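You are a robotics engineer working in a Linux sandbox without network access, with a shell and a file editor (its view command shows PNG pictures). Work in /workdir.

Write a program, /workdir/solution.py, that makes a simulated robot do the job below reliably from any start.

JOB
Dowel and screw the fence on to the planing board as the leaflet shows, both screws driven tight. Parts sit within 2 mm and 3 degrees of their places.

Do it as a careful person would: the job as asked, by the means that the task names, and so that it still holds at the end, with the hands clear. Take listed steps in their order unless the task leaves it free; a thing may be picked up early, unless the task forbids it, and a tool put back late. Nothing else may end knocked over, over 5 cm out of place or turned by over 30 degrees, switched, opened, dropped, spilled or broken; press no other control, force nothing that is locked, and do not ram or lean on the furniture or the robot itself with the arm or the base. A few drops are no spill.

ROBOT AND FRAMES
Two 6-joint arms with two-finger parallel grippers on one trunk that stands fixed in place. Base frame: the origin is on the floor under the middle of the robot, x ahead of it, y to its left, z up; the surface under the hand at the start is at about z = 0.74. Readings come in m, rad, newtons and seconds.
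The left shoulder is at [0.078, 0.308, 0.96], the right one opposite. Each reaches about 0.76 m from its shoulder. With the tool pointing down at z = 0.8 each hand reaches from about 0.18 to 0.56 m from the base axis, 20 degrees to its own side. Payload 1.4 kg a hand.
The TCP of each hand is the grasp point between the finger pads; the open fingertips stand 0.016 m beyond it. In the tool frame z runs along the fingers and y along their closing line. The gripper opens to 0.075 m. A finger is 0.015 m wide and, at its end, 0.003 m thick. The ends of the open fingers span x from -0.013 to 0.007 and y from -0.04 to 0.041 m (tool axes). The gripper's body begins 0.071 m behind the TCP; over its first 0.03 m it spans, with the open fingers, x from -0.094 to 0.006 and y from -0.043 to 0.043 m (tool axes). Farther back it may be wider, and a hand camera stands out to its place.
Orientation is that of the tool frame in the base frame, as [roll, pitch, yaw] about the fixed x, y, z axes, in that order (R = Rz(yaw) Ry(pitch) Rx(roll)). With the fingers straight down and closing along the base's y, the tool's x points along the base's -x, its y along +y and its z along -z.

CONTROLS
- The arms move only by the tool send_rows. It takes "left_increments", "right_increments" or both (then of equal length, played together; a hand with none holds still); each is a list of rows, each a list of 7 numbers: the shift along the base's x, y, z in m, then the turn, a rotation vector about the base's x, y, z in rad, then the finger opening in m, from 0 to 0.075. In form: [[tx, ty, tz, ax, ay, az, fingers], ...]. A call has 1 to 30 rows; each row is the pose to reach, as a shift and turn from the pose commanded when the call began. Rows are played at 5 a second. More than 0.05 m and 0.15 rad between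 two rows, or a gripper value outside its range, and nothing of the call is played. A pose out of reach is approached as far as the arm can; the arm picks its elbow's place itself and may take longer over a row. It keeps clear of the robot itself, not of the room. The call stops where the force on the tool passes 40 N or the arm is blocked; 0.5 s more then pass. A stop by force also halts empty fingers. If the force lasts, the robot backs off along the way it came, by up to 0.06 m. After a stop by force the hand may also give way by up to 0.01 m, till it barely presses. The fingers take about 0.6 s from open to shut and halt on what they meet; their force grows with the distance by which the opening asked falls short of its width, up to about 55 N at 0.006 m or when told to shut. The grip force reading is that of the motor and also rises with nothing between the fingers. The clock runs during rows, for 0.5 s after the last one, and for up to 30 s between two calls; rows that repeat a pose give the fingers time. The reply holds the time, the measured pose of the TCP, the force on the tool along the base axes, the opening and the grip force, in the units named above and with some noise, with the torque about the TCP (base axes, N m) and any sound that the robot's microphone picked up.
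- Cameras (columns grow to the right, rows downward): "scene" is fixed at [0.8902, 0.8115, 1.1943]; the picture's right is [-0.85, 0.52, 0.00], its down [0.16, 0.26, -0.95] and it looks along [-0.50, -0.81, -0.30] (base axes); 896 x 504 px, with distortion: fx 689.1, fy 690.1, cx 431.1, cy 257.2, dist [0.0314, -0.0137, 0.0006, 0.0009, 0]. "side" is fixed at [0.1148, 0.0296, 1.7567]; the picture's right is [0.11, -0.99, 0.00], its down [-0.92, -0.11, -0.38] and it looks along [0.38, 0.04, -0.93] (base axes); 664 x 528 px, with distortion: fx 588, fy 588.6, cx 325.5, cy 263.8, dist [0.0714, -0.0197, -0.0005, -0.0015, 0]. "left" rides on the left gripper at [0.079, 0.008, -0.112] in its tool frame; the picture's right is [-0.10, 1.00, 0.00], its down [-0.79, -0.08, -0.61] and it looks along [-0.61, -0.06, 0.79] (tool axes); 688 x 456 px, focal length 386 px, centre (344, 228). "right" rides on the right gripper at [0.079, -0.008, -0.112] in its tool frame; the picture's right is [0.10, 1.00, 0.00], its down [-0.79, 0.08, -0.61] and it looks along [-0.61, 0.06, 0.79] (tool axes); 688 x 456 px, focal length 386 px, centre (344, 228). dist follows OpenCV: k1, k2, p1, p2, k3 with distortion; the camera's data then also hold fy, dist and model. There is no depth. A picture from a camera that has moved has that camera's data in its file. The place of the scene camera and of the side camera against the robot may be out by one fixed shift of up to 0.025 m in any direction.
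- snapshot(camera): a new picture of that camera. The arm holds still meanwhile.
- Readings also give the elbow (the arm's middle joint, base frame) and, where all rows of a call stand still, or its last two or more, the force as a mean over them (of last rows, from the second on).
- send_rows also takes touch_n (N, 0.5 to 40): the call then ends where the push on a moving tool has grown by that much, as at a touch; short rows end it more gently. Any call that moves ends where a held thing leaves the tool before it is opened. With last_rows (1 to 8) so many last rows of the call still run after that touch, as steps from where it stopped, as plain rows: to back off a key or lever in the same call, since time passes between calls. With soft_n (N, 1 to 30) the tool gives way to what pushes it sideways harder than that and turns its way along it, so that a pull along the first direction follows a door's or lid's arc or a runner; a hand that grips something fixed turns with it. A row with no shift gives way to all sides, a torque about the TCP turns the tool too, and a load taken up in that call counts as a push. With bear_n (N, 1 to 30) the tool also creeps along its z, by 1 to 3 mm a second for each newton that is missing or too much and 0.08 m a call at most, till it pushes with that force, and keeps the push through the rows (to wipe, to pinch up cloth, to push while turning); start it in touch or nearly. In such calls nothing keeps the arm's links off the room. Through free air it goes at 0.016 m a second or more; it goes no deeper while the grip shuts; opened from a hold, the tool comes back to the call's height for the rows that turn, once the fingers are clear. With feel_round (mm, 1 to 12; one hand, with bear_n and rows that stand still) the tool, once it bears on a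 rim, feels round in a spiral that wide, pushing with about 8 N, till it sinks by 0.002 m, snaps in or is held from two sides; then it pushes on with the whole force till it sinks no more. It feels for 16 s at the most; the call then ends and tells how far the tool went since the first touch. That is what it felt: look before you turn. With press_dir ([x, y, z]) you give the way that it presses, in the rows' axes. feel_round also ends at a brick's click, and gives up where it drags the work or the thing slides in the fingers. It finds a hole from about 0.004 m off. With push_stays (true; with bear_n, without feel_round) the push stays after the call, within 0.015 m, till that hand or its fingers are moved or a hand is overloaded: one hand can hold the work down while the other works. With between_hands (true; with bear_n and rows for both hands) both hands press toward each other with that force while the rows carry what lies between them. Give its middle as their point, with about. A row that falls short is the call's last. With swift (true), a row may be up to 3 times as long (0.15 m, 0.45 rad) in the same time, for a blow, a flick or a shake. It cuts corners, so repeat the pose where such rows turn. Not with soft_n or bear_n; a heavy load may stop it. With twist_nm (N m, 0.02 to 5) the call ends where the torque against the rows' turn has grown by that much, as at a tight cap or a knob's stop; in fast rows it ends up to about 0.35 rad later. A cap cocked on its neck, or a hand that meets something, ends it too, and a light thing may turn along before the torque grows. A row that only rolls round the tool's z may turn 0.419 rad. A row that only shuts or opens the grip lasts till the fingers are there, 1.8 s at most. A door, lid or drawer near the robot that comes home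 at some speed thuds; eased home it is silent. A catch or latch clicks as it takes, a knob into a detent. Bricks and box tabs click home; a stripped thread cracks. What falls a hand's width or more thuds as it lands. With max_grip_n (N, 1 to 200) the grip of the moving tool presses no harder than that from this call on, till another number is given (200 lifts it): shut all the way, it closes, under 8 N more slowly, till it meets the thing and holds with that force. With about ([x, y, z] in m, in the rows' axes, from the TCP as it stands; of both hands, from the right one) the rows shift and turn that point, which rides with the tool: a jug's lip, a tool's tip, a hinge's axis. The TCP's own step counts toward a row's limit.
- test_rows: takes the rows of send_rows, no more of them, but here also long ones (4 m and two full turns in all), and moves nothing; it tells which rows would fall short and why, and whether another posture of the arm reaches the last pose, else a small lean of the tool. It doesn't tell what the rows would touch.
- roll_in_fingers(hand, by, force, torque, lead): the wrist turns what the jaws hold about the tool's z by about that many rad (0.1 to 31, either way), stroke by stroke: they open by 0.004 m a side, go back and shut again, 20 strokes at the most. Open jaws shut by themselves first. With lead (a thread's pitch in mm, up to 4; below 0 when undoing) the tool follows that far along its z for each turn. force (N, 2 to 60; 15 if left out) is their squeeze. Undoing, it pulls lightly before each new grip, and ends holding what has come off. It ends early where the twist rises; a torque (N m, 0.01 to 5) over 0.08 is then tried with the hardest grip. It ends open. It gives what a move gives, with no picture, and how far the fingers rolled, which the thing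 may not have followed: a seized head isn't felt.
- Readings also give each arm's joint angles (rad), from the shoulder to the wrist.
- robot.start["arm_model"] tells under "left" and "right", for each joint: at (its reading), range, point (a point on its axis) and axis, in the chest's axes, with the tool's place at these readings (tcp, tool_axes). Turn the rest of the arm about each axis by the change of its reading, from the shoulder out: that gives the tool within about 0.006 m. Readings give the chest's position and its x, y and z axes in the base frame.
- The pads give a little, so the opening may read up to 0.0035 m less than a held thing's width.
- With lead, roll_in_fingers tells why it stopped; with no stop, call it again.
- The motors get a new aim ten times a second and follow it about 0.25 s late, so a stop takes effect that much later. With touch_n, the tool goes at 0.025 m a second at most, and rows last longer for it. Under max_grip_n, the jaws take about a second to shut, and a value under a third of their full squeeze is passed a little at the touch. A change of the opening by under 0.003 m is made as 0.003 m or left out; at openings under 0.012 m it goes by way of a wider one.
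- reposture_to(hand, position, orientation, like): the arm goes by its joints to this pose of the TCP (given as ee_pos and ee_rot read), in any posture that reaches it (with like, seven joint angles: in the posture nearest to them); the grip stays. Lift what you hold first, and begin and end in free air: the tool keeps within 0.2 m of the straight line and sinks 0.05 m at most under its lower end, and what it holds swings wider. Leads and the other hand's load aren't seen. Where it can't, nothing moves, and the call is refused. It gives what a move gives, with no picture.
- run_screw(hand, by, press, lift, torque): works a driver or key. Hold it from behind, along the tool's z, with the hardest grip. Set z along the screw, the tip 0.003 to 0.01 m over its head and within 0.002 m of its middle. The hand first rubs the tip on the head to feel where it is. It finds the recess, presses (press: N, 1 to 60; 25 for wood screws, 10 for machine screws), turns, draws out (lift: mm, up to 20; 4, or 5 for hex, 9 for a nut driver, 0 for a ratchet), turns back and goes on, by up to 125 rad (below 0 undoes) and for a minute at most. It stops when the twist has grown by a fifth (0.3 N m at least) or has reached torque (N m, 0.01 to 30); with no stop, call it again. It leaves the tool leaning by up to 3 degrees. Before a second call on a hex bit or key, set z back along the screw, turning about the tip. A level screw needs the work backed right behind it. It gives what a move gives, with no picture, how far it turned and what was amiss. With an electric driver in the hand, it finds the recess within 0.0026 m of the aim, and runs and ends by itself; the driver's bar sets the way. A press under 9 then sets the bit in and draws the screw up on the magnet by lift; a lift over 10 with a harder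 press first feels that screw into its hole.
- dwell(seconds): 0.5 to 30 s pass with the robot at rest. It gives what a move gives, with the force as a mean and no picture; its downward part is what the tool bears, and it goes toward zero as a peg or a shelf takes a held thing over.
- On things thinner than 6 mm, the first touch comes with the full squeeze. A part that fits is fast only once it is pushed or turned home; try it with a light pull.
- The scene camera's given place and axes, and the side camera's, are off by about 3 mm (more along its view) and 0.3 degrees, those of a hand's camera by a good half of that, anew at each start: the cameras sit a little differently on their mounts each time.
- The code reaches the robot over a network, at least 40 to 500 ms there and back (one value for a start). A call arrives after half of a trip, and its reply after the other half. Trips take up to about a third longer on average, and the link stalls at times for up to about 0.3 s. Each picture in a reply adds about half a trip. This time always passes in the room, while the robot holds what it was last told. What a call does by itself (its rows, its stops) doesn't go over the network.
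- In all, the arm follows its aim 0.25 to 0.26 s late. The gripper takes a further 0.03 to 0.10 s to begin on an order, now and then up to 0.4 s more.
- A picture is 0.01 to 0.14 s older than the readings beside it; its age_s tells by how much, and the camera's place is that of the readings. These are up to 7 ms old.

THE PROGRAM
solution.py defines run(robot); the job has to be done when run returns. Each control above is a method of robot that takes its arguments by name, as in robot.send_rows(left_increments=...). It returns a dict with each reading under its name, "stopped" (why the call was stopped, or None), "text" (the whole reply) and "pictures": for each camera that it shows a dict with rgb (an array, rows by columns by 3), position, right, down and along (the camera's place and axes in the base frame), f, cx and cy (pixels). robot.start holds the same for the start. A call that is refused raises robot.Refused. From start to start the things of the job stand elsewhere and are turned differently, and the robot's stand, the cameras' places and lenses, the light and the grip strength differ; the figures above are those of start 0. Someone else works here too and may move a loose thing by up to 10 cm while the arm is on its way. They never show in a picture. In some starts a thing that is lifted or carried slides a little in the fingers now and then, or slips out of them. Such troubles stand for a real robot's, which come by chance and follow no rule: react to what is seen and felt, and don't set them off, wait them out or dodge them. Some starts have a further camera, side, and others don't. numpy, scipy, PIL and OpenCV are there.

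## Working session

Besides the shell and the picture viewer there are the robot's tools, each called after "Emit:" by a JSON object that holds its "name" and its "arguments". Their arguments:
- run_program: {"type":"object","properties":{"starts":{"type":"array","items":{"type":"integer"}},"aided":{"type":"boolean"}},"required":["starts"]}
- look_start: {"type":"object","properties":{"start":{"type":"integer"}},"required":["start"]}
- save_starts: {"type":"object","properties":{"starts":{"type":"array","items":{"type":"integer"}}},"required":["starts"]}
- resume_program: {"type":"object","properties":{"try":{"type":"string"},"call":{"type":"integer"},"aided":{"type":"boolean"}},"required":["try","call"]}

Start 0 reads:
clock: 0.0
left_ee_pos: [0.2864, 0.4248, 0.9573]
left_ee_rot: [3.121, -0.009, -3.141]
left_ft_force: [0.4, -0.9, 0.3]
left_moment: [0.02, 0.01, -0.02]
left_grip_width: 0.0749
left_grasp_force: 0.1
left_joint angles: [-0.419, 0.101, 0.0, 1.81, 1.229, 1.593, -0.419]
left_elbow: [0.1028, 0.3192, 1.2229]
right_ee_pos: [0.328, -0.2201, 0.9612]
right_ee_rot: [3.135, 0.002, 3.142]
right_ft_force: [0.1, -0.4, 0.5]
right_moment: [-0.01, -0.01, 0.01]
right_grip_width: 0.0749
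right_grasp_force: 0.0
right_joint angles: [0.248, 0.19, 0.0, 1.691, 1.257, 1.566, 0.25]
right_elbow: [0.1281, -0.283, 1.2189]
chest position: [-0.0002, -0.0, 0.9598]
chest axes: [[1.0, 0.0, 0.0], [0.0, 1.0, 0.0], [0.0, 0.0, 1.0]]
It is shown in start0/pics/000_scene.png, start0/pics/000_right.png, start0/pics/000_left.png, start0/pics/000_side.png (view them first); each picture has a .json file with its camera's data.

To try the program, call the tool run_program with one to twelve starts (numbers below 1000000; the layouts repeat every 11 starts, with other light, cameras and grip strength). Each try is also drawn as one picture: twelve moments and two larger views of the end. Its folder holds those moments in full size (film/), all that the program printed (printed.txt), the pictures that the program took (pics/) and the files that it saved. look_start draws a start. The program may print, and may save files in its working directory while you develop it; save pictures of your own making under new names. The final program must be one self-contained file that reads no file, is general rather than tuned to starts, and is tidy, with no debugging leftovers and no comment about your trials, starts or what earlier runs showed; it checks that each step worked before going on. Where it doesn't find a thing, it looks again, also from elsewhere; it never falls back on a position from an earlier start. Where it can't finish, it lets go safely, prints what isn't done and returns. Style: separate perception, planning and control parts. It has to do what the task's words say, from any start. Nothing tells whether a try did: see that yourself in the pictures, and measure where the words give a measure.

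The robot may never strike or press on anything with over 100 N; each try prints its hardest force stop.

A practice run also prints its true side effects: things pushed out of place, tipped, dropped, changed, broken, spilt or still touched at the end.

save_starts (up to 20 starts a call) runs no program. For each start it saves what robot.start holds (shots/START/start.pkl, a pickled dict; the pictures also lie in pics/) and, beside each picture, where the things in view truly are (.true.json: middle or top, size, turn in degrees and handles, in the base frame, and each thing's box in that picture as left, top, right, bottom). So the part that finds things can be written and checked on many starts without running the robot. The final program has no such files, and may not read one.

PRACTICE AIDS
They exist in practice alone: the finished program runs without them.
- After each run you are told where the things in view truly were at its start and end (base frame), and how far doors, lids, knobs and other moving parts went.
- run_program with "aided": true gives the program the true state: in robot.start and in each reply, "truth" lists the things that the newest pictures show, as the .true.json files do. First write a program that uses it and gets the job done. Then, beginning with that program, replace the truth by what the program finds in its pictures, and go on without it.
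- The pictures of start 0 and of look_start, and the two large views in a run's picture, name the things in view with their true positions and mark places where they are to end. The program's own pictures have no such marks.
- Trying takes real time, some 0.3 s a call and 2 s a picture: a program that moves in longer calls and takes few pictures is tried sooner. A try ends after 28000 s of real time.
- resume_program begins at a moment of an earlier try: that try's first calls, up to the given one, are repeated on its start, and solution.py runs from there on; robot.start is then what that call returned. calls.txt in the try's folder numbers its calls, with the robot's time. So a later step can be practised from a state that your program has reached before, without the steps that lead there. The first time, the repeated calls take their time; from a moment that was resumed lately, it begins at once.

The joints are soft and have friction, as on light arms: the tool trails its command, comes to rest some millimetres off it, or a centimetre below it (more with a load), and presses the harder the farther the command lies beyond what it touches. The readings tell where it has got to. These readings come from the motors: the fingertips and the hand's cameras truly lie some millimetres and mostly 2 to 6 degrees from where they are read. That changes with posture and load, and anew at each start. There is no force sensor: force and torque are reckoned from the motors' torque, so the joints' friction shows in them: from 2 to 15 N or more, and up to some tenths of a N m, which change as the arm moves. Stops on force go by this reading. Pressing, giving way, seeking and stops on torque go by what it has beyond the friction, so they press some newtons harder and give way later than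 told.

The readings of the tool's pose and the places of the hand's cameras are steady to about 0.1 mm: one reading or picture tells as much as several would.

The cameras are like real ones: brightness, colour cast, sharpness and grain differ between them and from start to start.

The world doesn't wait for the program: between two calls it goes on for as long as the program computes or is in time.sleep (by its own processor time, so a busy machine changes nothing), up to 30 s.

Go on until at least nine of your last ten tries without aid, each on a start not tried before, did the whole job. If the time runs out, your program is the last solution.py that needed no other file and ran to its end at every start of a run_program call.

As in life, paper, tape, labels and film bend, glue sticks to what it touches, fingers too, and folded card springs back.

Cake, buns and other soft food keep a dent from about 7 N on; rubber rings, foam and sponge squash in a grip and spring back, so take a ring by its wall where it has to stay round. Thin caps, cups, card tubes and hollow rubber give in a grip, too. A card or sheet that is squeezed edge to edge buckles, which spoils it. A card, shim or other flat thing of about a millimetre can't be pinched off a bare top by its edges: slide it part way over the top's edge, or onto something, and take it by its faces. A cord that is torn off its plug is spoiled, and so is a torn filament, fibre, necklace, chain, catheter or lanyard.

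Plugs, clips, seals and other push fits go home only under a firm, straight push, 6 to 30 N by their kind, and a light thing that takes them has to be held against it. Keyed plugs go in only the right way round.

```bash
cd /workdir; ls -laR . | head -50; for f in start0/pics/*.json; do echo $f; cat $f; echo; done; nproc; free -g; python3 -c "import cv2, scipy, numpy; print(cv2.__version__, scipy.__version__, numpy.__version__)"; pip list 2>/dev/null
```

```text
.:
total 16
drwxr-xr-x  4 agent agent 4096 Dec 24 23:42 .
drwxr-xr-x 22 root  root  4096 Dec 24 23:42 ..
drwxr-xr-x  2 agent agent 4096 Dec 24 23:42 pics
drwxr-xr-x  3 agent agent 4096 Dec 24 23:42 start0

./pics:
total 8
drwxr-xr-x 2 agent agent 4096 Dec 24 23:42 .
drwxr-xr-x 4 agent agent 4096 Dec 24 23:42 ..

./start0:
total 12
drwxr-xr-x 3 agent agent 4096 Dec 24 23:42 .
drwxr-xr-x 4 agent agent 4096 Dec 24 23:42 ..
drwxr-xr-x 2 agent agent 4096 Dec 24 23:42 pics

./start0/pics:
total 1896
drwxr-xr-x 2 agent agent   4096 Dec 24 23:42 .
drwxr-xr-x 3 agent agent   4096 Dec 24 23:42 ..
-rw-r--r-- 1 agent agent    198 Jan  1  1970 000_left.json
-rw-r--r-- 1 agent agent 410119 Jan  1  1970 000_left.png
-rw-r--r-- 1 agent agent    199 Jan  1  1970 000_right.json
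-rw-r--r-- 1 agent agent 405515 Jan  1  1970 000_right.png
-rw-r--r-- 1 agent agent    275 Jan  1  1970 000_scene.json
-rw-r--r-- 1 agent agent 530622 Jan  1  1970 000_scene.png
-rw-r--r-- 1 agent agent    277 Jan  1  1970 000_side.json
-rw-r--r-- 1 agent agent 557090 Jan  1  1970 000_side.png
start0/pics/000_left.json
{"position": [0.2086, 0.4303, 1.0702], "right": [0.0968, 0.9952, 0.0194], "down": [0.7921, -0.0888, 0.604], "along": [0.6027, -0.0431, -0.7968], "f": 386.3, "cx": 344.0, "cy": 228.0, "age_s": 0.043}
start0/pics/000_right.json
{"position": [0.2487, -0.2293, 1.0729], "right": [-0.0975, 0.9953, 0.0052], "down": [0.7854, 0.0737, 0.6146], "along": [0.6112, 0.0641, -0.7889], "f": 386.3, "cx": 344.0, "cy": 228.0, "age_s": 0.033}
start0/pics/000_scene.json
{"position": [0.8902, 0.8115, 1.1943], "right": [-0.8522, 0.5233, 0.0], "down": [0.158, 0.2573, -0.9533], "along": [-0.4989, -0.8124, -0.3019], "f": 689.1, "cx": 431.1, "cy": 257.2, "fy": 690.1, "dist": [0.0314, -0.0137, 0.0006, 0.0009, 0], "model": "radial", "age_s": 0.099}
start0/pics/000_side.json
{"position": [0.1148, 0.0296, 1.7567], "right": [0.1149, -0.9934, 0.0], "down": [-0.9197, -0.1064, -0.378], "along": [0.3755, 0.0435, -0.9258], "f": 588.0, "cx": 325.5, "cy": 263.8, "fy": 588.6, "dist": [0.0714, -0.0197, -0.0005, -0.0015, 0], "model": "radial", "age_s": 0.095}
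2
               total        used        free      shared  buff/cache   available
Mem:               3           0           3           0           0           3
Swap:              0           0           0
4.12.0 1.16.1 2.3.5
```

View /workdir/start0/pics/000_scene.png

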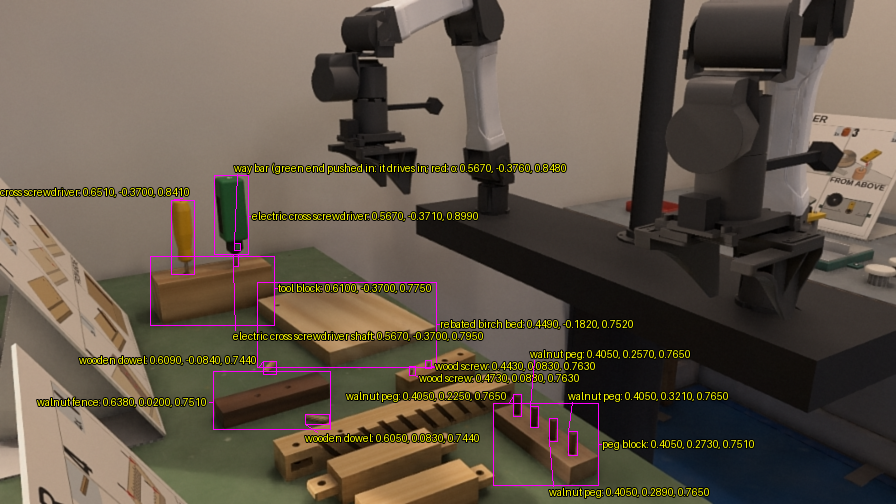

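View /workdir/start0/pics/000_right.png

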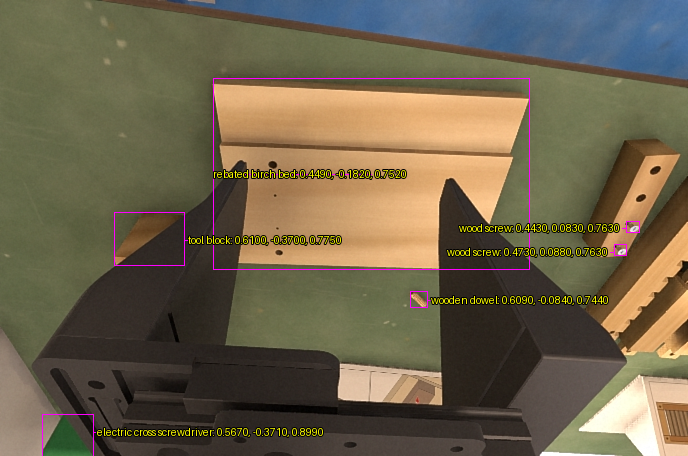

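View /workdir/start0/pics/000_left.png

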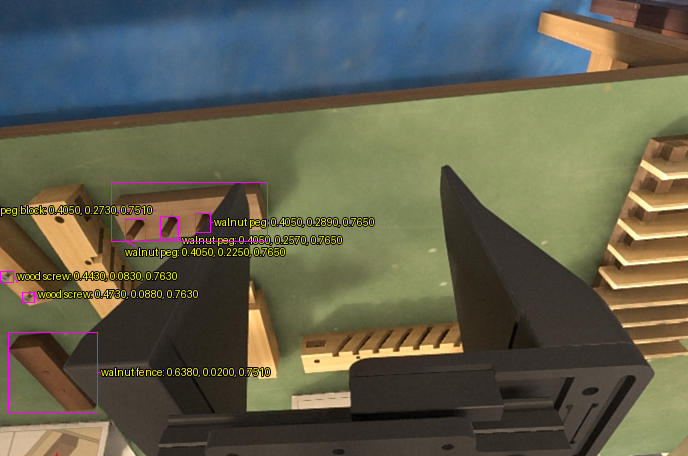

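View /workdir/start0/pics/000_side.png

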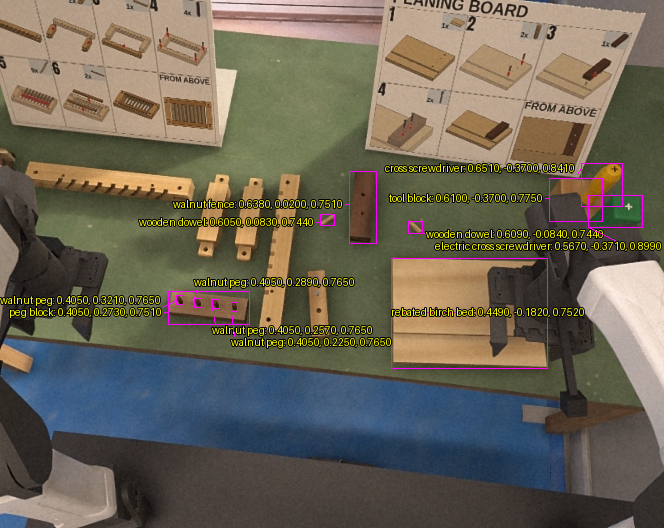

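Emit:
{"name": "save_starts", "arguments": {"starts": [0,1,2,3,4,5,6,7,8,9,10,11,12,13,14,15,16,17,18,19]}}

```text
shots/0: start.pkl, pics/000_scene.true.json, pics/000_right.true.json, pics/000_left.true.json, pics/000_side.true.json
shots/1: start.pkl, pics/000_scene.true.json, pics/000_right.true.json, pics/000_left.true.json, pics/000_side.true.json
shots/2: start.pkl, pics/000_scene.true.json, pics/000_right.true.json, pics/000_left.true.json, pics/000_side.true.json
shots/3: start.pkl, pics/000_scene.true.json, pics/000_right.true.json, pics/000_left.true.json, pics/000_side.true.json
shots/4: start.pkl, pics/000_scene.true.json, pics/000_right.true.json, pics/000_left.true.json, pics/000_side.true.json
shots/5: start.pkl, pics/000_scene.true.json, pics/000_right.true.json, pics/000_left.true.json, pics/000_side.true.json
shots/6: start.pkl, pics/000_scene.true.json, pics/000_right.true.json, pics/000_left.true.json, pics/000_side.true.json
shots/7: start.pkl, pics/000_scene.true.json, pics/000_right.true.json, pics/000_left.true.json, pics/000_side.true.json
shots/8: start.pkl, pics/000_scene.true.json, pics/000_right.true.json, pics/000_left.true.json, pics/000_side.true.json
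shots/9: start.pkl, pics/000_scene.true.json, pics/000_right.true.json, pics/000_left.true.json, pics/000_side.true.json
shots/10: start.pkl, pics/000_scene.true.json, pics/000_right.true.json, pics/000_left.true.json, pics/000_side.true.json
shots/11: start.pkl, pics/000_scene.true.json, pics/000_right.true.json, pics/000_left.true.json, pics/000_side.true.json
shots/12: start.pkl, pics/000_scene.true.json, pics/000_right.true.json, pics/000_left.true.json, pics/000_side.true.json
shots/13: start.pkl, pics/000_scene.true.json, pics/000_right.true.json, pics/000_left.true.json, pics/000_side.true.json
shots/14: start.pkl, pics/000_scene.true.json, pics/000_right.true.json, pics/000_left.true.json, pics/000_side.true.json
shots/15: start.pkl, pics/000_scene.true.json, pics/000_right.true.json, pics/000_left.true.json, pics/000_side.true.json
shots/16: start.pkl, pics/000_scene.true.json, pics/000_right.true.json, pics/000_left.true.json, pics/000_side.true.json
shots/17: start.pkl, pics/000_scene.true.json, pics/000_right.true.json, pics/000_left.true.json, pics/000_side.true.json
shots/18: start.pkl, pics/000_scene.true.json, pics/000_right.true.json, pics/000_left.true.json, pics/000_side.true.json
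shots/19: start.pkl, pics/000_scene.true.json, pics/000_right.true.json, pics/000_left.true.json, pics/000_side.true.json
```

```bash
cd /workdir; ls shots/0 shots/0/pics; cat shots/0/pics/000_side.true.json; echo; cat shots/0/pics/000_scene.true.json; echo; python3 -c "
import pickle
s=pickle.load(open('shots/0/start.pkl','rb'))
for k,v in s.items():
    if k=='pictures':
        for c,p in v.items(): print(c,{kk:(vv if kk!='rgb' else vv.shape) for kk,vv in p.items()})
    else: print(k,':',v)
"
```

```text
shots/0:
pics
start.pkl

shots/0/pics:
000_left.json
000_left.png
000_left.true.json
000_right.json
000_right.png
000_right.true.json
000_scene.json
000_scene.png
000_scene.true.json
000_side.json
000_side.png
000_side.true.json
{"time_s": 0.0, "things": [{"name": "rebated birch bed", "centre": [0.449, -0.182, 0.752], "size": [0.26, 0.19, 0.024], "yaw": 95.0, "tilt": 180, "foot_top_z": [0.74, 0.764], "box": [391, 258, 547, 368]}, {"name": "walnut fence", "centre": [0.638, 0.02, 0.751], "size": [0.14, 0.04, 0.022], "yaw": -179.0, "tilt": 0, "foot_top_z": [0.74, 0.762], "box": [349, 171, 376, 243]}, {"name": "wooden dowel", "centre": [0.609, -0.084, 0.744], "size": [0.008, 0.008, 0.03], "yaw": 139.0, "tilt": 90, "foot_top_z": [0.74, 0.748], "box": [408, 221, 422, 233]}, {"name": "wooden dowel", "centre": [0.605, 0.083, 0.744], "size": [0.008, 0.008, 0.03], "yaw": 42.0, "tilt": 90, "foot_top_z": [0.74, 0.748], "box": [320, 214, 334, 225]}, {"name": "wood screw", "centre": [0.443, 0.083, 0.763], "size": [0.008, 0.008, 0.036], "yaw": 11.0, "tilt": 2, "foot_top_z": [0.745, 0.781]}, {"name": "wood screw", "centre": [0.473, 0.088, 0.763], "size": [0.008, 0.008, 0.036], "yaw": 11.0, "tilt": 2, "foot_top_z": [0.745, 0.781]}, {"name": "walnut peg", "centre": [0.405, 0.321, 0.765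], "size": [0.008, 0.008, 0.041], "yaw": 90.0, "tilt": 0, "foot_top_z": [0.745, 0.786], "box": [176, 295, 183, 304]}, {"name": "walnut peg", "centre": [0.405, 0.289, 0.765], "size": [0.008, 0.008, 0.041], "yaw": 90.0, "tilt": 0, "foot_top_z": [0.745, 0.786], "box": [194, 298, 201, 307]}, {"name": "walnut peg", "centre": [0.405, 0.257, 0.765], "size": [0.008, 0.008, 0.041], "yaw": 90.0, "tilt": 0, "foot_top_z": [0.745, 0.786], "box": [212, 299, 219, 308]}, {"name": "peg block", "centre": [0.405, 0.273, 0.751], "size": [0.136, 0.04, 0.022], "yaw": -90.0, "tilt": 0, "foot_top_z": [0.74, 0.762], "box": [168, 291, 249, 324]}, {"name": "electric cross screwdriver", "centre": [0.567, -0.371, 0.899], "size": [0.042, 0.042, 0.134], "yaw": 0.0, "tilt": 0, "foot_top_z": [0.832, 0.966], "box": [588, 195, 642, 227]}, {"name": "walnut peg", "centre": [0.405, 0.225, 0.765], "size": [0.008, 0.008, 0.041], "yaw": 90.0, "tilt": 0, "foot_top_z": [0.745, 0.786], "box": [231, 302, 237, 311]}, {"name": "way bar (green end pushed in: it drives in; red: o", "centre": [0.567, -0.376, 0.848], "moves": "slides", "axis": [0.0, -1.0, -0.01], "now": 0.005, "shut_open": [-0.005, 0.005]}, {"name": "electric cross screwdriver shaft", "centre": [0.567, -0.37, 0.795], "moves": "turns", "axis": [0.0, -0.01, 1.0], "pivot": [0.568, -0.37, 0.746], "now": 0.0, "shut_open": [0.0, 360.0]}, {"name": "cross screwdriver", "centre": [0.651, -0.37, 0.841], "size": [0.032, 0.028, 0.19], "yaw": 0.0, "tilt": 1, "foot_top_z": [0.746, 0.936], "box": [581, 163, 622, 206]}, {"name": "tool block", "centre": [0.61, -0.37, 0.775], "size": [0.19, 0.07, 0.07], "yaw": 0.0, "tilt": 0, "foot_top_z": [0.74, 0.81], "box": [549, 178, 602, 221]}]}
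{"time_s": 0.0, "things": [{"name": "rebated birch bed", "centre": [0.449, -0.182, 0.752], "size": [0.26, 0.19, 0.024], "yaw": 95.0, "tilt": 180, "foot_top_z": [0.74, 0.764], "box": [257, 282, 436, 367]}, {"name": "walnut fence", "centre": [0.638, 0.02, 0.751], "size": [0.14, 0.04, 0.022], "yaw": -179.0, "tilt": 0, "foot_top_z": [0.74, 0.762], "box": [213, 371, 330, 429]}, {"name": "wooden dowel", "centre": [0.609, -0.084, 0.744], "size": [0.008, 0.008, 0.03], "yaw": 139.0, "tilt": 90, "foot_top_z": [0.74, 0.748], "box": [263, 361, 276, 374]}, {"name": "wooden dowel", "centre": [0.605, 0.083, 0.744], "size": [0.008, 0.008, 0.03], "yaw": 42.0, "tilt": 90, "foot_top_z": [0.74, 0.748], "box": [305, 414, 329, 424]}, {"name": "wood screw", "centre": [0.443, 0.083, 0.763], "size": [0.008, 0.008, 0.036], "yaw": 11.0, "tilt": 2, "foot_top_z": [0.745, 0.781], "box": [425, 360, 431, 368]}, {"name": "wood screw", "centre": [0.473, 0.088, 0.763], "size": [0.008, 0.008, 0.036], "yaw": 11.0, "tilt": 2, "foot_top_z": [0.745, 0.781], "box": [409, 366, 415, 375]}, {"name": "walnut peg", "centre": [0.405, 0.321, 0.765], "size": [0.008, 0.008, 0.041], "yaw": 90.0, "tilt": 0, "foot_top_z": [0.745, 0.786], "box": [568, 431, 577, 455]}, {"name": "walnut peg", "centre": [0.405, 0.289, 0.765], "size": [0.008, 0.008, 0.041], "yaw": 90.0, "tilt": 0, "foot_top_z": [0.745, 0.786], "box": [549, 418, 557, 441]}, {"name": "walnut peg", "centre": [0.405, 0.257, 0.765], "size": [0.008, 0.008, 0.041], "yaw": 90.0, "tilt": 0, "foot_top_z": [0.745, 0.786], "box": [530, 406, 538, 427]}, {"name": "peg block", "centre": [0.405, 0.273, 0.751], "size": [0.136, 0.04, 0.022], "yaw": -90.0, "tilt": 0, "foot_top_z": [0.74, 0.762], "box": [493, 403, 598, 485]}, {"name": "electric cross screwdriver", "centre": [0.567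, -0.371, 0.899], "size": [0.042, 0.042, 0.134], "yaw": 0.0, "tilt": 0, "foot_top_z": [0.832, 0.966], "box": [214, 175, 248, 254]}, {"name": "walnut peg", "centre": [0.405, 0.225, 0.765], "size": [0.008, 0.008, 0.041], "yaw": 90.0, "tilt": 0, "foot_top_z": [0.745, 0.786], "box": [513, 394, 521, 416]}, {"name": "way bar (green end pushed in: it drives in; red: o", "centre": [0.567, -0.376, 0.848], "moves": "slides", "axis": [0.0, -1.0, -0.01], "now": 0.005, "shut_open": [-0.005, 0.005], "box": [234, 243, 240, 250]}, {"name": "electric cross screwdriver shaft", "centre": [0.567, -0.37, 0.795], "moves": "turns", "axis": [0.0, -0.01, 1.0], "pivot": [0.568, -0.37, 0.746], "now": 0.0, "shut_open": [0.0, 360.0], "box": [233, 254, 238, 266]}, {"name": "cross screwdriver", "centre": [0.651, -0.37, 0.841], "size": [0.032, 0.028, 0.19], "yaw": 0.0, "tilt": 1, "foot_top_z": [0.746, 0.936], "box": [171, 200, 194, 274]}, {"name": "tool block", "centre": [0.61, -0.37, 0.775], "size": [0.19, 0.07, 0.07], "yaw": 0.0, "tilt": 0, "foot_top_z": [0.74, 0.81], "box": [150, 256, 274, 325]}]}
stopped : None
text : clock: 0.0
left_ee_pos: [0.2864, 0.4248, 0.9573]
left_ee_rot: [3.121, -0.009, -3.141]
left_ft_force: [0.4, -0.9, 0.3]
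left_moment: [0.02, 0.01, -0.02]
left_grip_width: 0.0749
left_grasp_force: 0.1
left_joint angles: [-0.419, 0.101, 0.0, 1.81, 1.229, 1.593, -0.419]
left_elbow: [0.1028, 0.3192, 1.2229]
right_ee_pos: [0.328, -0.2201, 0.9612]
right_ee_rot: [3.135, 0.002, 3.142]
right_ft_force: [0.1, -0.4, 0.5]
right_moment: [-0.01, -0.01, 0.01]
right_grip_width: 0.0749
right_grasp_force: 0.0
right_joint angles: [0.248, 0.19, 0.0, 1.691, 1.257, 1.566, 0.25]
right_elbow: [0.1281, -0.283, 1.2189]
chest position: [-0.0002, -0.0, 0.9598]
chest axes: [[1.0, 0.0, 0.0], [0.0, 1.0, 0.0], [0.0, 0.0, 1.0]]
clock : 0.0
left_ee_pos : [0.2864, 0.4248, 0.9573]
left_ee_rot : [3.121, -0.009, -3.141]
left_ft_force : [0.4, -0.9, 0.3]
left_moment : [0.02, 0.01, -0.02]
left_grip_width : 0.0749
left_grasp_force : 0.1
left_joint angles : [-0.419, 0.101, 0.0, 1.81, 1.229, 1.593, -0.419]
left_elbow : [0.1028, 0.3192, 1.2229]
right_ee_pos : [0.328, -0.2201, 0.9612]
right_ee_rot : [3.135, 0.002, 3.142]
right_ft_force : [0.1, -0.4, 0.5]
right_moment : [-0.01, -0.01, 0.01]
right_grip_width : 0.0749
right_grasp_force : 0.0
right_joint angles : [0.248, 0.19, 0.0, 1.691, 1.257, 1.566, 0.25]
right_elbow : [0.1281, -0.283, 1.2189]
chest position : [-0.0002, -0.0, 0.9598]
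chest axes : [[1.0, 0.0, 0.0], [0.0, 1.0, 0.0], [0.0, 0.0, 1.0]]
scene {'position': array([0.8902, 0.8115, 1.1943]), 'right': array([-0.8522,  0.5233,  0.    ]), 'down': array([ 0.158 ,  0.2573, -0.9533]), 'along': array([-0.4989, -0.8124, -0.3019]), 'f': 689.1, 'cx': 431.1, 'cy': 257.2, 'fy': 690.1, 'dist': array([ 0.0314, -0.0137,  0.0006,  0.0009,  0.    ]), 'model': 'radial', 'age_s': 0.099, 'rgb': (504, 896, 3)}
right {'position': array([ 0.2487, -0.2293,  1.0729]), 'right': array([-0.0975,  0.9953,  0.0052]), 'down': array([0.7854, 0.0737, 0.6146]), 'along': array([ 0.6112,  0.0641, -0.7889]), 'f': 386.3, 'cx': 344.0, 'cy': 228.0, 'age_s': 0.033, 'rgb': (456, 688, 3)}
left {'position': array([0.2086, 0.4303, 1.0702]), 'right': array([0.0968, 0.9952, 0.0194]), 'down': array([ 0.7921, -0.0888,  0.604 ]), 'along': array([ 0.6027, -0.0431, -0.7968]), 'f': 386.3, 'cx': 344.0, 'cy': 228.0, 'age_s': 0.043, 'rgb': (456, 688, 3)}
side {'position': array([0.1148, 0.0296, 1.7567]), 'right': array([ 0.1149, -0.9934,  0.    ]), 'down': array([-0.9197, -0.1064, -0.378 ]), 'along': array([ 0.3755,  0.0435, -0.9258]), 'f': 588.0, 'cx': 325.5, 'cy': 263.8, 'fy': 588.6, 'dist': array([ 0.0714, -0.0197, -0.0005, -0.0015,  0.    ]), 'model': 'radial', 'age_s': 0.095, 'rgb': (528, 664, 3)}
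arm_model : {'left': {'at': [-0.4194, 0.10123, 0.0, 1.81043, 1.22924, 1.59349, -0.41905], 'range': [[-2.58309, 3.01942], [-1.53589, 2.05949], [0.0, 0.0], [0.03491, 3.05433], [-1.53589, 1.53589], [0.03491, 3.10669], [-2.05949, 2.05949]], 'point': [[0.06, 0.3, -0.0409], [0.0783, 0.3081, 0.0], [0.0783, 0.3081, 0.0], [0.1027, 0.319, 0.2626], [0.3319, 0.4212, 0.2373], [0.368, 0.4373, 0.1633], [0.3316, 0.422, 0.128]], 'axis': [[0.0, 0.0, -1.0], [-0.4072, 0.9134, 0.0], [0.0, 0.0, 0.0], [-0.4072, 0.9134, 0.0], [-0.4072, 0.9134, 0.0], [0.9134, 0.4072, 0.0007], [0.0086, -0.021, 0.9997]], 'slides': [False, False, False, False, False, False, False], 'tcp': [0.2865, 0.4247, -0.0026], 'tool_axes': [[-1.0, -0.0004, 0.0086], [-0.0002, 0.9998, 0.021], [-0.0086, 0.021, -0.9997]]}, 'right': {'at': [0.24819, 0.18937, 0.0, 1.69175, 1.25664, 1.56521, 0.24871], 'range': [[-2.58309, 3.01942], [-1.53589, 2.05949], [0.0, 0.0], [0.03491, 3.05433], [-1.53589, 1.53589], [0.03491, 3.10669], [-2.05949, 2.05949]], 'point': [[0.06, -0.3, -0.0409], [0.0794, -0.2951, 0.0], [0.0794, -0.2951, 0.0], [0.1276, -0.2828, 0.2593], [0.3715, -0.221, 0.2416], [0.41, -0.2113, 0.1677], [0.3718, -0.2208, 0.1323]], 'axis': [[0.0, 0.0, 1.0], [-0.2457, 0.9693, 0.0], [0.0, 0.0, 0.0], [-0.2457, 0.9693, 0.0], [-0.2457, 0.9693, 0.0], [-0.9693, -0.2457, -0.0038], [0.0023, 0.0063, -1.0]], 'slides': [False, False, False, False, False, False, False], 'tcp': [0.3281, -0.2199, 0.0012], 'tool_axes': [[-1.0, 0.0005, -0.0023], [0.0005, 1.0, 0.0063], [0.0023, 0.0063, -1.0]]}}
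```

```bash
cd /workdir; mkdir -p v; cat > /tmp/a.py <<'E'
import pickle, json, glob, cv2, numpy as np
for i in range(20):
    s=pickle.load(open(f'shots/{i}/start.pkl','rb'))
    print('==',i,list(s['pictures']), s['left_ee_pos'], s['right_ee_pos'], s['chest position'], 'scene',s['pictures']['scene']['position'], s['pictures']['scene']['rgb'].shape, s['pictures']['right']['rgb'].shape, s['pictures']['right']['f'], 'side', s['pictures'].get('side',{}).get('position'))
    th={}
    for f in glob.glob(f'shots/{i}/pics/*.true.json'):
        for t in json.load(open(f))['things']:
            th[(t['name'],tuple(t['centre']))]=t
    if i<12:
      for k in sorted(th):
        t=th[k]
        if 'peg' in k[0] or 'shaft' in k[0]: continue
        print('   ',t['name'][:28],t['centre'],t.get('size'),t.get('yaw'),t.get('tilt'),t.get('axis',''),t.get('now',''))
E
python3 /tmp/a.py
```

```text
== 0 ['scene', 'right', 'left', 'side'] [0.2864, 0.4248, 0.9573] [0.328, -0.2201, 0.9612] [-0.0002, -0.0, 0.9598] scene [0.8902 0.8115 1.1943] (504, 896, 3) (456, 688, 3) 386.3 side [0.1148 0.0296 1.7567]
    cross screwdriver [0.651, -0.37, 0.841] [0.032, 0.028, 0.19] 0.0 1  
    electric cross screwdriver [0.567, -0.371, 0.899] [0.042, 0.042, 0.134] 0.0 0  
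    rebated birch bed [0.449, -0.182, 0.752] [0.26, 0.19, 0.024] 95.0 180  
    tool block [0.61, -0.37, 0.775] [0.19, 0.07, 0.07] 0.0 0  
    walnut fence [0.638, 0.02, 0.751] [0.14, 0.04, 0.022] -179.0 0  
    way bar (green end pushed in [0.567, -0.376, 0.848] None None None [0.0, -1.0, -0.01] 0.005
    wood screw [0.443, 0.083, 0.763] [0.008, 0.008, 0.036] 11.0 2  
    wood screw [0.473, 0.088, 0.763] [0.008, 0.008, 0.036] 11.0 2  
    wooden dowel [0.605, 0.083, 0.744] [0.008, 0.008, 0.03] 42.0 90  
    wooden dowel [0.609, -0.084, 0.744] [0.008, 0.008, 0.03] 139.0 90  
== 1 ['scene', 'right', 'left', 'side'] [0.2828, 0.4301, 0.9595] [0.3293, -0.2189, 1.0002] [-0.0002, 0.0, 0.9601] scene [ 1.1329 -0.5097  1.2408] (504, 896, 3) (456, 688, 3) 386.3 side [0.0601 0.3657 1.6333]
    cross screwdriver [0.651, -0.37, 0.841] [0.032, 0.028, 0.19] 0.0 1  
    electric cross screwdriver [0.567, -0.371, 0.899] [0.042, 0.042, 0.134] 0.0 0  
    rebated birch bed [0.47, -0.165, 0.752] [0.26, 0.19, 0.024] 90.0 180  
    tenoned rail [0.585, 0.297, 0.756] [0.036, 0.172, 0.032] -91.0 0  
    walnut fence [0.652, 0.048, 0.751] [0.14, 0.04, 0.022] 56.0 0  
    way bar (green end pushed in [0.567, -0.376, 0.848] None None None [0.0, -1.0, -0.01] 0.005
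    wood screw [0.503, 0.072, 0.763] [0.008, 0.008, 0.036] -13.0 2  
    wood screw [0.532, 0.065, 0.763] [0.008, 0.008, 0.036] -13.0 2  
    wooden dowel [0.509, -0.008, 0.744] [0.008, 0.008, 0.03] 62.0 90  
    wooden dowel [0.593, -0.059, 0.744] [0.008, 0.008, 0.03] -145.0 90  
== 2 ['scene', 'right', 'left', 'side'] [0.2626, 0.4636, 0.9958] [0.2982, -0.15, 1.0061] [-0.0001, 0.0001, 0.9599] scene [-0.118   1.1737  1.2756] (504, 896, 3) (456, 688, 3) 386.3 side [0.0244 0.2398 2.1001]
    electric cross screwdriver [0.617, -0.321, 0.899] [0.042, 0.042, 0.134] 0.0 0  
    rebated birch bed [0.498, -0.112, 0.752] [0.26, 0.19, 0.024] 92.0 180  
    screw stand [0.489, 0.102, 0.756] [0.12, 0.03, 0.032] 8.0 0  
    walnut fence [0.658, -0.045, 0.751] [0.14, 0.04, 0.022] -97.0 0  
    wood screw [0.504, 0.104, 0.763] [0.008, 0.008, 0.036] 8.0 2  
    wood screw [0.533, 0.108, 0.763] [0.008, 0.008, 0.036] 8.0 2  
    wooden dowel [0.386, 0.113, 0.744] [0.008, 0.008, 0.03] -49.0 90  
    wooden dowel [0.625, 0.141, 0.744] [0.008, 0.008, 0.03] 142.0 90  
== 3 ['scene', 'right', 'left', 'side'] [0.2794, 0.4374, 1.0198] [0.3493, -0.1839, 0.9611] [0.0, 0.0, 0.9598] scene [ 1.1278 -0.4317  1.1828] (504, 896, 3) (456, 688, 3) 386.3 side [0.2476 0.291  1.7105]
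    electric cross screwdriver [0.617, -0.371, 0.899] [0.042, 0.042, 0.134] 0.0 0  
    rebated birch bed [0.495, -0.13, 0.752] [0.26, 0.19, 0.024] 88.0 180  
    screw stand [0.45, 0.068, 0.756] [0.12, 0.03, 0.032] 10.0 0  
    tool block [0.66, -0.37, 0.775] [0.19, 0.07, 0.07] 0.0 0  
    walnut fence [0.678, 0.076, 0.751] [0.14, 0.04, 0.022] -175.0 0  
    way bar (green end pushed in [0.617, -0.376, 0.848] None None None [0.0, -1.0, -0.01] 0.005
    wood screw [0.465, 0.071, 0.763] [0.008, 0.008, 0.036] 10.0 2  
    wood screw [0.494, 0.076, 0.763] [0.008, 0.008, 0.036] 10.0 2  
    wooden dowel [0.544, 0.108, 0.744] [0.008, 0.008, 0.03] -156.0 90  
    wooden dowel [0.681, -0.075, 0.744] [0.008, 0.008, 0.03] 74.0 90  
== 4 ['scene', 'right', 'left', 'side'] [0.2851, 0.4216, 0.9616] [0.2821, -0.1798, 1.0057] [-0.0, 0.0001, 0.9601] scene [0.4242 0.8978 1.159 ] (504, 896, 3) (456, 688, 3) 386.3 side [0.3067 0.0149 1.7944]
    electric cross screwdriver [0.567, -0.371, 0.899] [0.042, 0.042, 0.134] 0.0 0  
    rebated birch bed [0.466, -0.182, 0.752] [0.26, 0.19, 0.024] 94.0 180  
    screw stand [0.432, 0.062, 0.756] [0.12, 0.03, 0.032] -27.0 0  
    tenoned rail [0.585, 0.297, 0.756] [0.036, 0.172, 0.032] -91.0 0  
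    walnut fence [0.623, 0.063, 0.751] [0.14, 0.04, 0.022] -22.0 0  
    way bar (green end pushed in [0.567, -0.376, 0.848] None None None [0.0, -1.0, -0.01] 0.005
    wood screw [0.446, 0.055, 0.763] [0.008, 0.008, 0.036] -27.0 2  
    wood screw [0.473, 0.042, 0.763] [0.008, 0.008, 0.036] -27.0 2  
    wooden dowel [0.333, -0.022, 0.744] [0.008, 0.008, 0.03] -166.0 90  
    wooden dowel [0.66, -0.018, 0.744] [0.008, 0.008, 0.03] 33.0 90  
== 5 ['scene', 'right', 'left', 'side'] [0.2877, 0.4264, 0.9592] [0.2909, -0.1645, 1.0092] [0.0003, 0.0, 0.96] scene [1.166  0.5137 1.0901] (504, 896, 3) (456, 688, 3) 386.3 side [0.2416 0.1233 1.7326]
    electric cross screwdriver [0.567, -0.371, 0.899] [0.042, 0.042, 0.134] 0.0 0  
    rebated birch bed [0.433, -0.188, 0.752] [0.26, 0.19, 0.024] 91.0 180  
    screw stand [0.468, 0.033, 0.756] [0.12, 0.03, 0.032] 3.0 0  
    slotted stile [0.63, 0.505, 0.756] [0.31, 0.036, 0.032] -90.0 0  
    tenoned rail [0.585, 0.297, 0.756] [0.036, 0.172, 0.032] -91.0 0  
    walnut fence [0.661, 0.059, 0.751] [0.14, 0.04, 0.022] -10.0 0  
    way bar (green end pushed in [0.567, -0.376, 0.848] None None None [0.0, -1.0, -0.01] 0.005
    wood screw [0.483, 0.035, 0.763] [0.008, 0.008, 0.036] 3.0 2  
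    wood screw [0.513, 0.036, 0.763] [0.008, 0.008, 0.036] 3.0 2  
    wooden dowel [0.575, -0.013, 0.744] [0.008, 0.008, 0.03] 151.0 90  
    wooden dowel [0.646, 0.117, 0.744] [0.008, 0.008, 0.03] 131.0 90  
== 6 ['scene', 'right', 'left', 'side'] [0.3364, 0.2084, 0.9612] [0.2647, -0.0709, 1.01] [-0.0, -0.0001, 0.96] scene [0.055  1.0002 1.3368] (504, 896, 3) (456, 688, 3) 386.3 side [ 0.3649 -0.0507  1.6737]
    electric cross screwdriver [0.567, -0.221, 0.899] [0.042, 0.042, 0.134] 0.0 0  
    rebated birch bed [0.45, 0.013, 0.752] [0.26, 0.19, 0.024] 84.0 180  
    screw stand [0.442, 0.196, 0.756] [0.12, 0.03, 0.032] 5.0 0  
    slotted stile [0.525, 0.31, 0.756] [0.31, 0.036, 0.032] 1.0 0  
    tenoned rail [0.585, 0.378, 0.756] [0.036, 0.172, 0.032] -89.0 0  
    tenoned rail [0.585, 0.447, 0.756] [0.036, 0.172, 0.032] -91.0 0  
    walnut fence [0.648, 0.022, 0.751] [0.14, 0.04, 0.022] -89.0 0  
    wood screw [0.457, 0.198, 0.763] [0.008, 0.008, 0.036] 5.0 2  
    wood screw [0.487, 0.2, 0.763] [0.008, 0.008, 0.036] 5.0 2  
    wooden dowel [0.591, 0.223, 0.744] [0.008, 0.008, 0.03] 53.0 90  
    wooden dowel [0.599, 0.06, 0.744] [0.008, 0.008, 0.03] -106.0 90  
== 7 ['scene', 'right', 'left', 'side'] [0.2545, 0.4688, 0.9608] [0.3042, -0.1368, 1.0055] [0.0001, 0.0, 0.9602] scene [0.2681 0.9471 1.1041] (504, 896, 3) (456, 688, 3) 386.3 side [0.2795 0.0479 1.7821]
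    electric cross screwdriver [0.617, -0.321, 0.899] [0.042, 0.042, 0.134] 0.0 0  
    rebated birch bed [0.49, -0.086, 0.752] [0.26, 0.19, 0.024] 94.0 180  
    screw stand [0.486, 0.084, 0.756] [0.12, 0.03, 0.032] 2.0 0  
    tenoned rail [0.635, 0.347, 0.756] [0.036, 0.172, 0.032] -91.0 0  
    walnut fence [0.657, 0.101, 0.751] [0.14, 0.04, 0.022] 6.0 0  
    way bar (green end pushed in [0.617, -0.325, 0.848] None None None [0.0, -1.0, -0.01] 0.005
    wood screw [0.501, 0.085, 0.763] [0.008, 0.008, 0.036] 2.0 2  
    wood screw [0.531, 0.086, 0.763] [0.008, 0.008, 0.036] 2.0 2  
    wooden dowel [0.501, 0.151, 0.744] [0.008, 0.008, 0.03] 77.0 90  
    wooden dowel [0.645, -0.072, 0.744] [0.008, 0.008, 0.03] 63.0 90  
== 8 ['scene', 'right', 'left', 'side'] [0.3191, 0.0967, 0.9619] [0.3552, -0.173, 0.961] [-0.0001, 0.0001, 0.9601] scene [0.2444 0.6689 1.0563] (504, 896, 3) (456, 688, 3) 386.3 side [0.6713 0.0258 1.7087]
    cross screwdriver [0.651, -0.32, 0.841] [0.032, 0.028, 0.19] 0.0 1  
    electric cross screwdriver [0.567, -0.321, 0.899] [0.042, 0.042, 0.134] 0.0 0  
    rebated birch bed [0.46, -0.131, 0.752] [0.26, 0.19, 0.024] 89.0 180  
    screw stand [0.458, 0.035, 0.756] [0.12, 0.03, 0.032] 2.0 0  
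    slotted stile [0.525, 0.21, 0.756] [0.31, 0.036, 0.032] 1.0 0  
    walnut fence [0.635, 0.087, 0.751] [0.14, 0.04, 0.022] 180.0 0  
    way bar (green end pushed in [0.567, -0.326, 0.848] None None None [0.0, -1.0, -0.01] 0.005
    wood screw [0.473, 0.036, 0.763] [0.008, 0.008, 0.036] 2.0 2  
    wood screw [0.503, 0.037, 0.763] [0.008, 0.008, 0.036] 2.0 2  
    wooden dowel [0.496, 0.128, 0.744] [0.008, 0.008, 0.03] 168.0 90  
    wooden dowel [0.673, 0.026, 0.744] [0.008, 0.008, 0.03] -153.0 90  
== 9 ['scene', 'right', 'left', 'side'] [0.2651, 0.4582, 0.999] [0.3159, -0.1077, 0.9614] [-0.0001, 0.0001, 0.9601] scene [0.3935 0.95   1.0768] (504, 896, 3) (456, 688, 3) 386.3 side [0.3171 0.1367 1.7953]
    electric cross screwdriver [0.567, -0.271, 0.899] [0.042, 0.042, 0.134] 0.0 0  
    rebated birch bed [0.443, -0.07, 0.752] [0.26, 0.19, 0.024] 85.0 180  
    screw stand [0.466, 0.123, 0.756] [0.12, 0.03, 0.032] 8.0 0  
    tool block [0.61, -0.27, 0.775] [0.19, 0.07, 0.07] 0.0 0  
    walnut fence [0.773, 0.116, 0.751] [0.14, 0.04, 0.022] -38.0 0  
    way bar (green end pushed in [0.567, -0.276, 0.848] None None None [0.0, -1.0, -0.01] 0.005
    wood screw [0.481, 0.126, 0.763] [0.008, 0.008, 0.036] 8.0 2  
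    wood screw [0.511, 0.131, 0.763] [0.008, 0.008, 0.036] 8.0 2  
    wooden dowel [0.558, 0.175, 0.744] [0.008, 0.008, 0.03] -10.0 90  
    wooden dowel [0.624, -0.034, 0.744] [0.008, 0.008, 0.03] 15.0 90  
== 10 ['scene', 'right', 'left', 'side'] [0.3007, 0.3997, 0.9896] [0.2858, -0.2731, 1.0176] [0.0001, 0.0, 0.9599] scene [0.2833 0.8835 1.0602] (504, 896, 3) (456, 688, 3) 386.3 side [ 0.3093 -0.2611  1.8393]
    electric cross screwdriver [0.567, -0.421, 0.899] [0.042, 0.042, 0.134] 0.0 0  
    rebated birch bed [0.461, -0.191, 0.752] [0.26, 0.19, 0.024] 79.0 180  
    slotted stile [0.63, 0.455, 0.756] [0.31, 0.036, 0.032] -90.0 0  
    tenoned rail [0.585, 0.247, 0.756] [0.036, 0.172, 0.032] -91.0 0  
    walnut fence [0.579, 0.031, 0.751] [0.14, 0.04, 0.022] 169.0 0  
    way bar (green end pushed in [0.567, -0.426, 0.848] None None None [0.0, -1.0, -0.01] 0.005
    wood screw [0.441, 0.018, 0.763] [0.008, 0.008, 0.036] 1.0 2  
    wood screw [0.471, 0.019, 0.763] [0.008, 0.008, 0.036] 1.0 2  
    wooden dowel [0.607, -0.219, 0.744] [0.008, 0.008, 0.03] -20.0 90  
    wooden dowel [0.719, -0.066, 0.744] [0.008, 0.008, 0.03] 171.0 90  
== 11 ['scene', 'right', 'left', 'side'] [0.2868, 0.4246, 0.9934] [0.2911, -0.1635, 1.0078] [-0.0, -0.0001, 0.96] scene [0.26   0.899  1.1546] (504, 896, 3) (456, 688, 3) 386.3 side [0.3176 0.225  1.8008]
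    electric cross screwdriver [0.567, -0.371, 0.899] [0.042, 0.042, 0.134] 0.0 0  
    rebated birch bed [0.449, -0.182, 0.752] [0.26, 0.19, 0.024] 95.0 180  
    screw stand [0.429, 0.079, 0.756] [0.12, 0.03, 0.032] 11.0 0  
    tenoned rail [0.585, 0.297, 0.756] [0.036, 0.172, 0.032] -91.0 0  
    walnut fence [0.638, 0.02, 0.751] [0.14, 0.04, 0.022] -179.0 0  
    way bar (green end pushed in [0.567, -0.376, 0.848] None None None [0.0, -1.0, -0.01] 0.005
    wood screw [0.443, 0.083, 0.763] [0.008, 0.008, 0.036] 11.0 2  
    wood screw [0.473, 0.088, 0.763] [0.008, 0.008, 0.036] 11.0 2  
    wooden dowel [0.605, 0.083, 0.744] [0.008, 0.008, 0.03] 42.0 90  
    wooden dowel [0.609, -0.084, 0.744] [0.008, 0.008, 0.03] 139.0 90  
== 12 ['scene', 'right', 'left', 'side'] [0.2838, 0.4311, 1.0163] [0.2879, -0.1694, 1.0267] [-0.0, -0.0001, 0.96] scene [-0.0856  0.7114  1.0744] (504, 896, 3) (456, 688, 3) 386.3 side [0.2012 0.0437 1.7619]
== 13 ['scene', 'right', 'left', 'side'] [0.2629, 0.4609, 0.9881] [0.3168, -0.103, 0.9613] [-0.0001, -0.0, 0.9599] scene [1.0093 0.786  1.2263] (504, 896, 3) (456, 688, 3) 386.3 side [ 0.3509 -0.0852  1.8091]
== 14 ['scene', 'right', 'left', 'side'] [0.2797, 0.4375, 0.988] [0.3661, -0.2045, 0.9609] [-0.0, 0.0, 0.9603] scene [1.1918 0.4997 1.2067] (504, 896, 3) (456, 688, 3) 386.3 side [0.2782 0.0552 1.7447]
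== 15 ['scene', 'right', 'left', 'side'] [0.2875, 0.4223, 0.962] [0.3177, -0.2349, 0.9934] [-0.0001, 0.0, 0.96] scene [0.3066 0.903  1.0974] (504, 896, 3) (456, 688, 3) 386.3 side [ 0.0964 -0.0351  1.7314]
== 16 ['scene', 'right', 'left', 'side'] [0.2862, 0.4237, 0.9594] [0.2933, -0.1609, 1.0172] [-0.0001, -0.0001, 0.96] scene [1.1575 0.4322 1.2482] (504, 896, 3) (456, 688, 3) 386.3 side [0.3131 0.3124 1.7107]
== 17 ['scene', 'right', 'left', 'side'] [0.3363, 0.2083, 0.9612] [0.2909, -0.4157, 0.9583] [0.0002, -0.0, 0.9601] scene [0.0618 0.6098 1.0604] (504, 896, 3) (456, 688, 3) 386.3 side [ 0.3387 -0.1415  1.7354]
== 18 ['scene', 'right', 'left', 'side'] [0.3103, 0.1223, 0.9988] [0.3145, -0.11, 0.9613] [-0.0, 0.0001, 0.9601] scene [0.0983 0.6001 1.1149] (504, 896, 3) (456, 688, 3) 386.3 side [ 0.3352 -0.1485  1.6874]
== 19 ['scene', 'right', 'left', 'side'] [0.3053, 0.1393, 0.9951] [0.3532, -0.1774, 0.9609] [-0.0, 0.0002, 0.96] scene [0.2002 0.6409 1.1139] (504, 896, 3) (456, 688, 3) 386.3 side [ 0.5187 -0.0062  1.7332]
```

```bash
cd /workdir; cat > /tmp/a.py <<'E'
import pickle, json, glob, cv2, numpy as np
S=[pickle.load(open(f'shots/{i}/start.pkl','rb')) for i in range(20)]
def grid(cam,idx,cols,name,sc=1):
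    ims=[]
    for i in idx:
        im=S[i]['pictures'][cam]['rgb'][:,:,::-1].copy()
        cv2.putText(im,str(i),(5,25),0,0.8,(0,255,255),2)
        ims.append(cv2.resize(im,None,fx=sc,fy=sc,interpolation=cv2.INTER_AREA))
    while len(ims)%cols: ims.append(ims[0]*0)
    cv2.imwrite(name,np.vstack([np.hstack(ims[i:i+cols]) for i in range(0,len(ims),cols)]))
grid('side',range(0,6),3,'v/side_a.png')
grid('side',range(6,12),3,'v/side_b.png')
grid('scene',range(0,12),3,'v/scene_a.png',0.7)
im=S[0]['pictures']['side']['rgb'][:,:,::-1]
cv2.imwrite('v/leaf.png',cv2.resize(im[0:180,350:660],None,fx=4,fy=4,interpolation=cv2.INTER_CUBIC))
E
python3 /tmp/a.py
```

```text
(no output)
```

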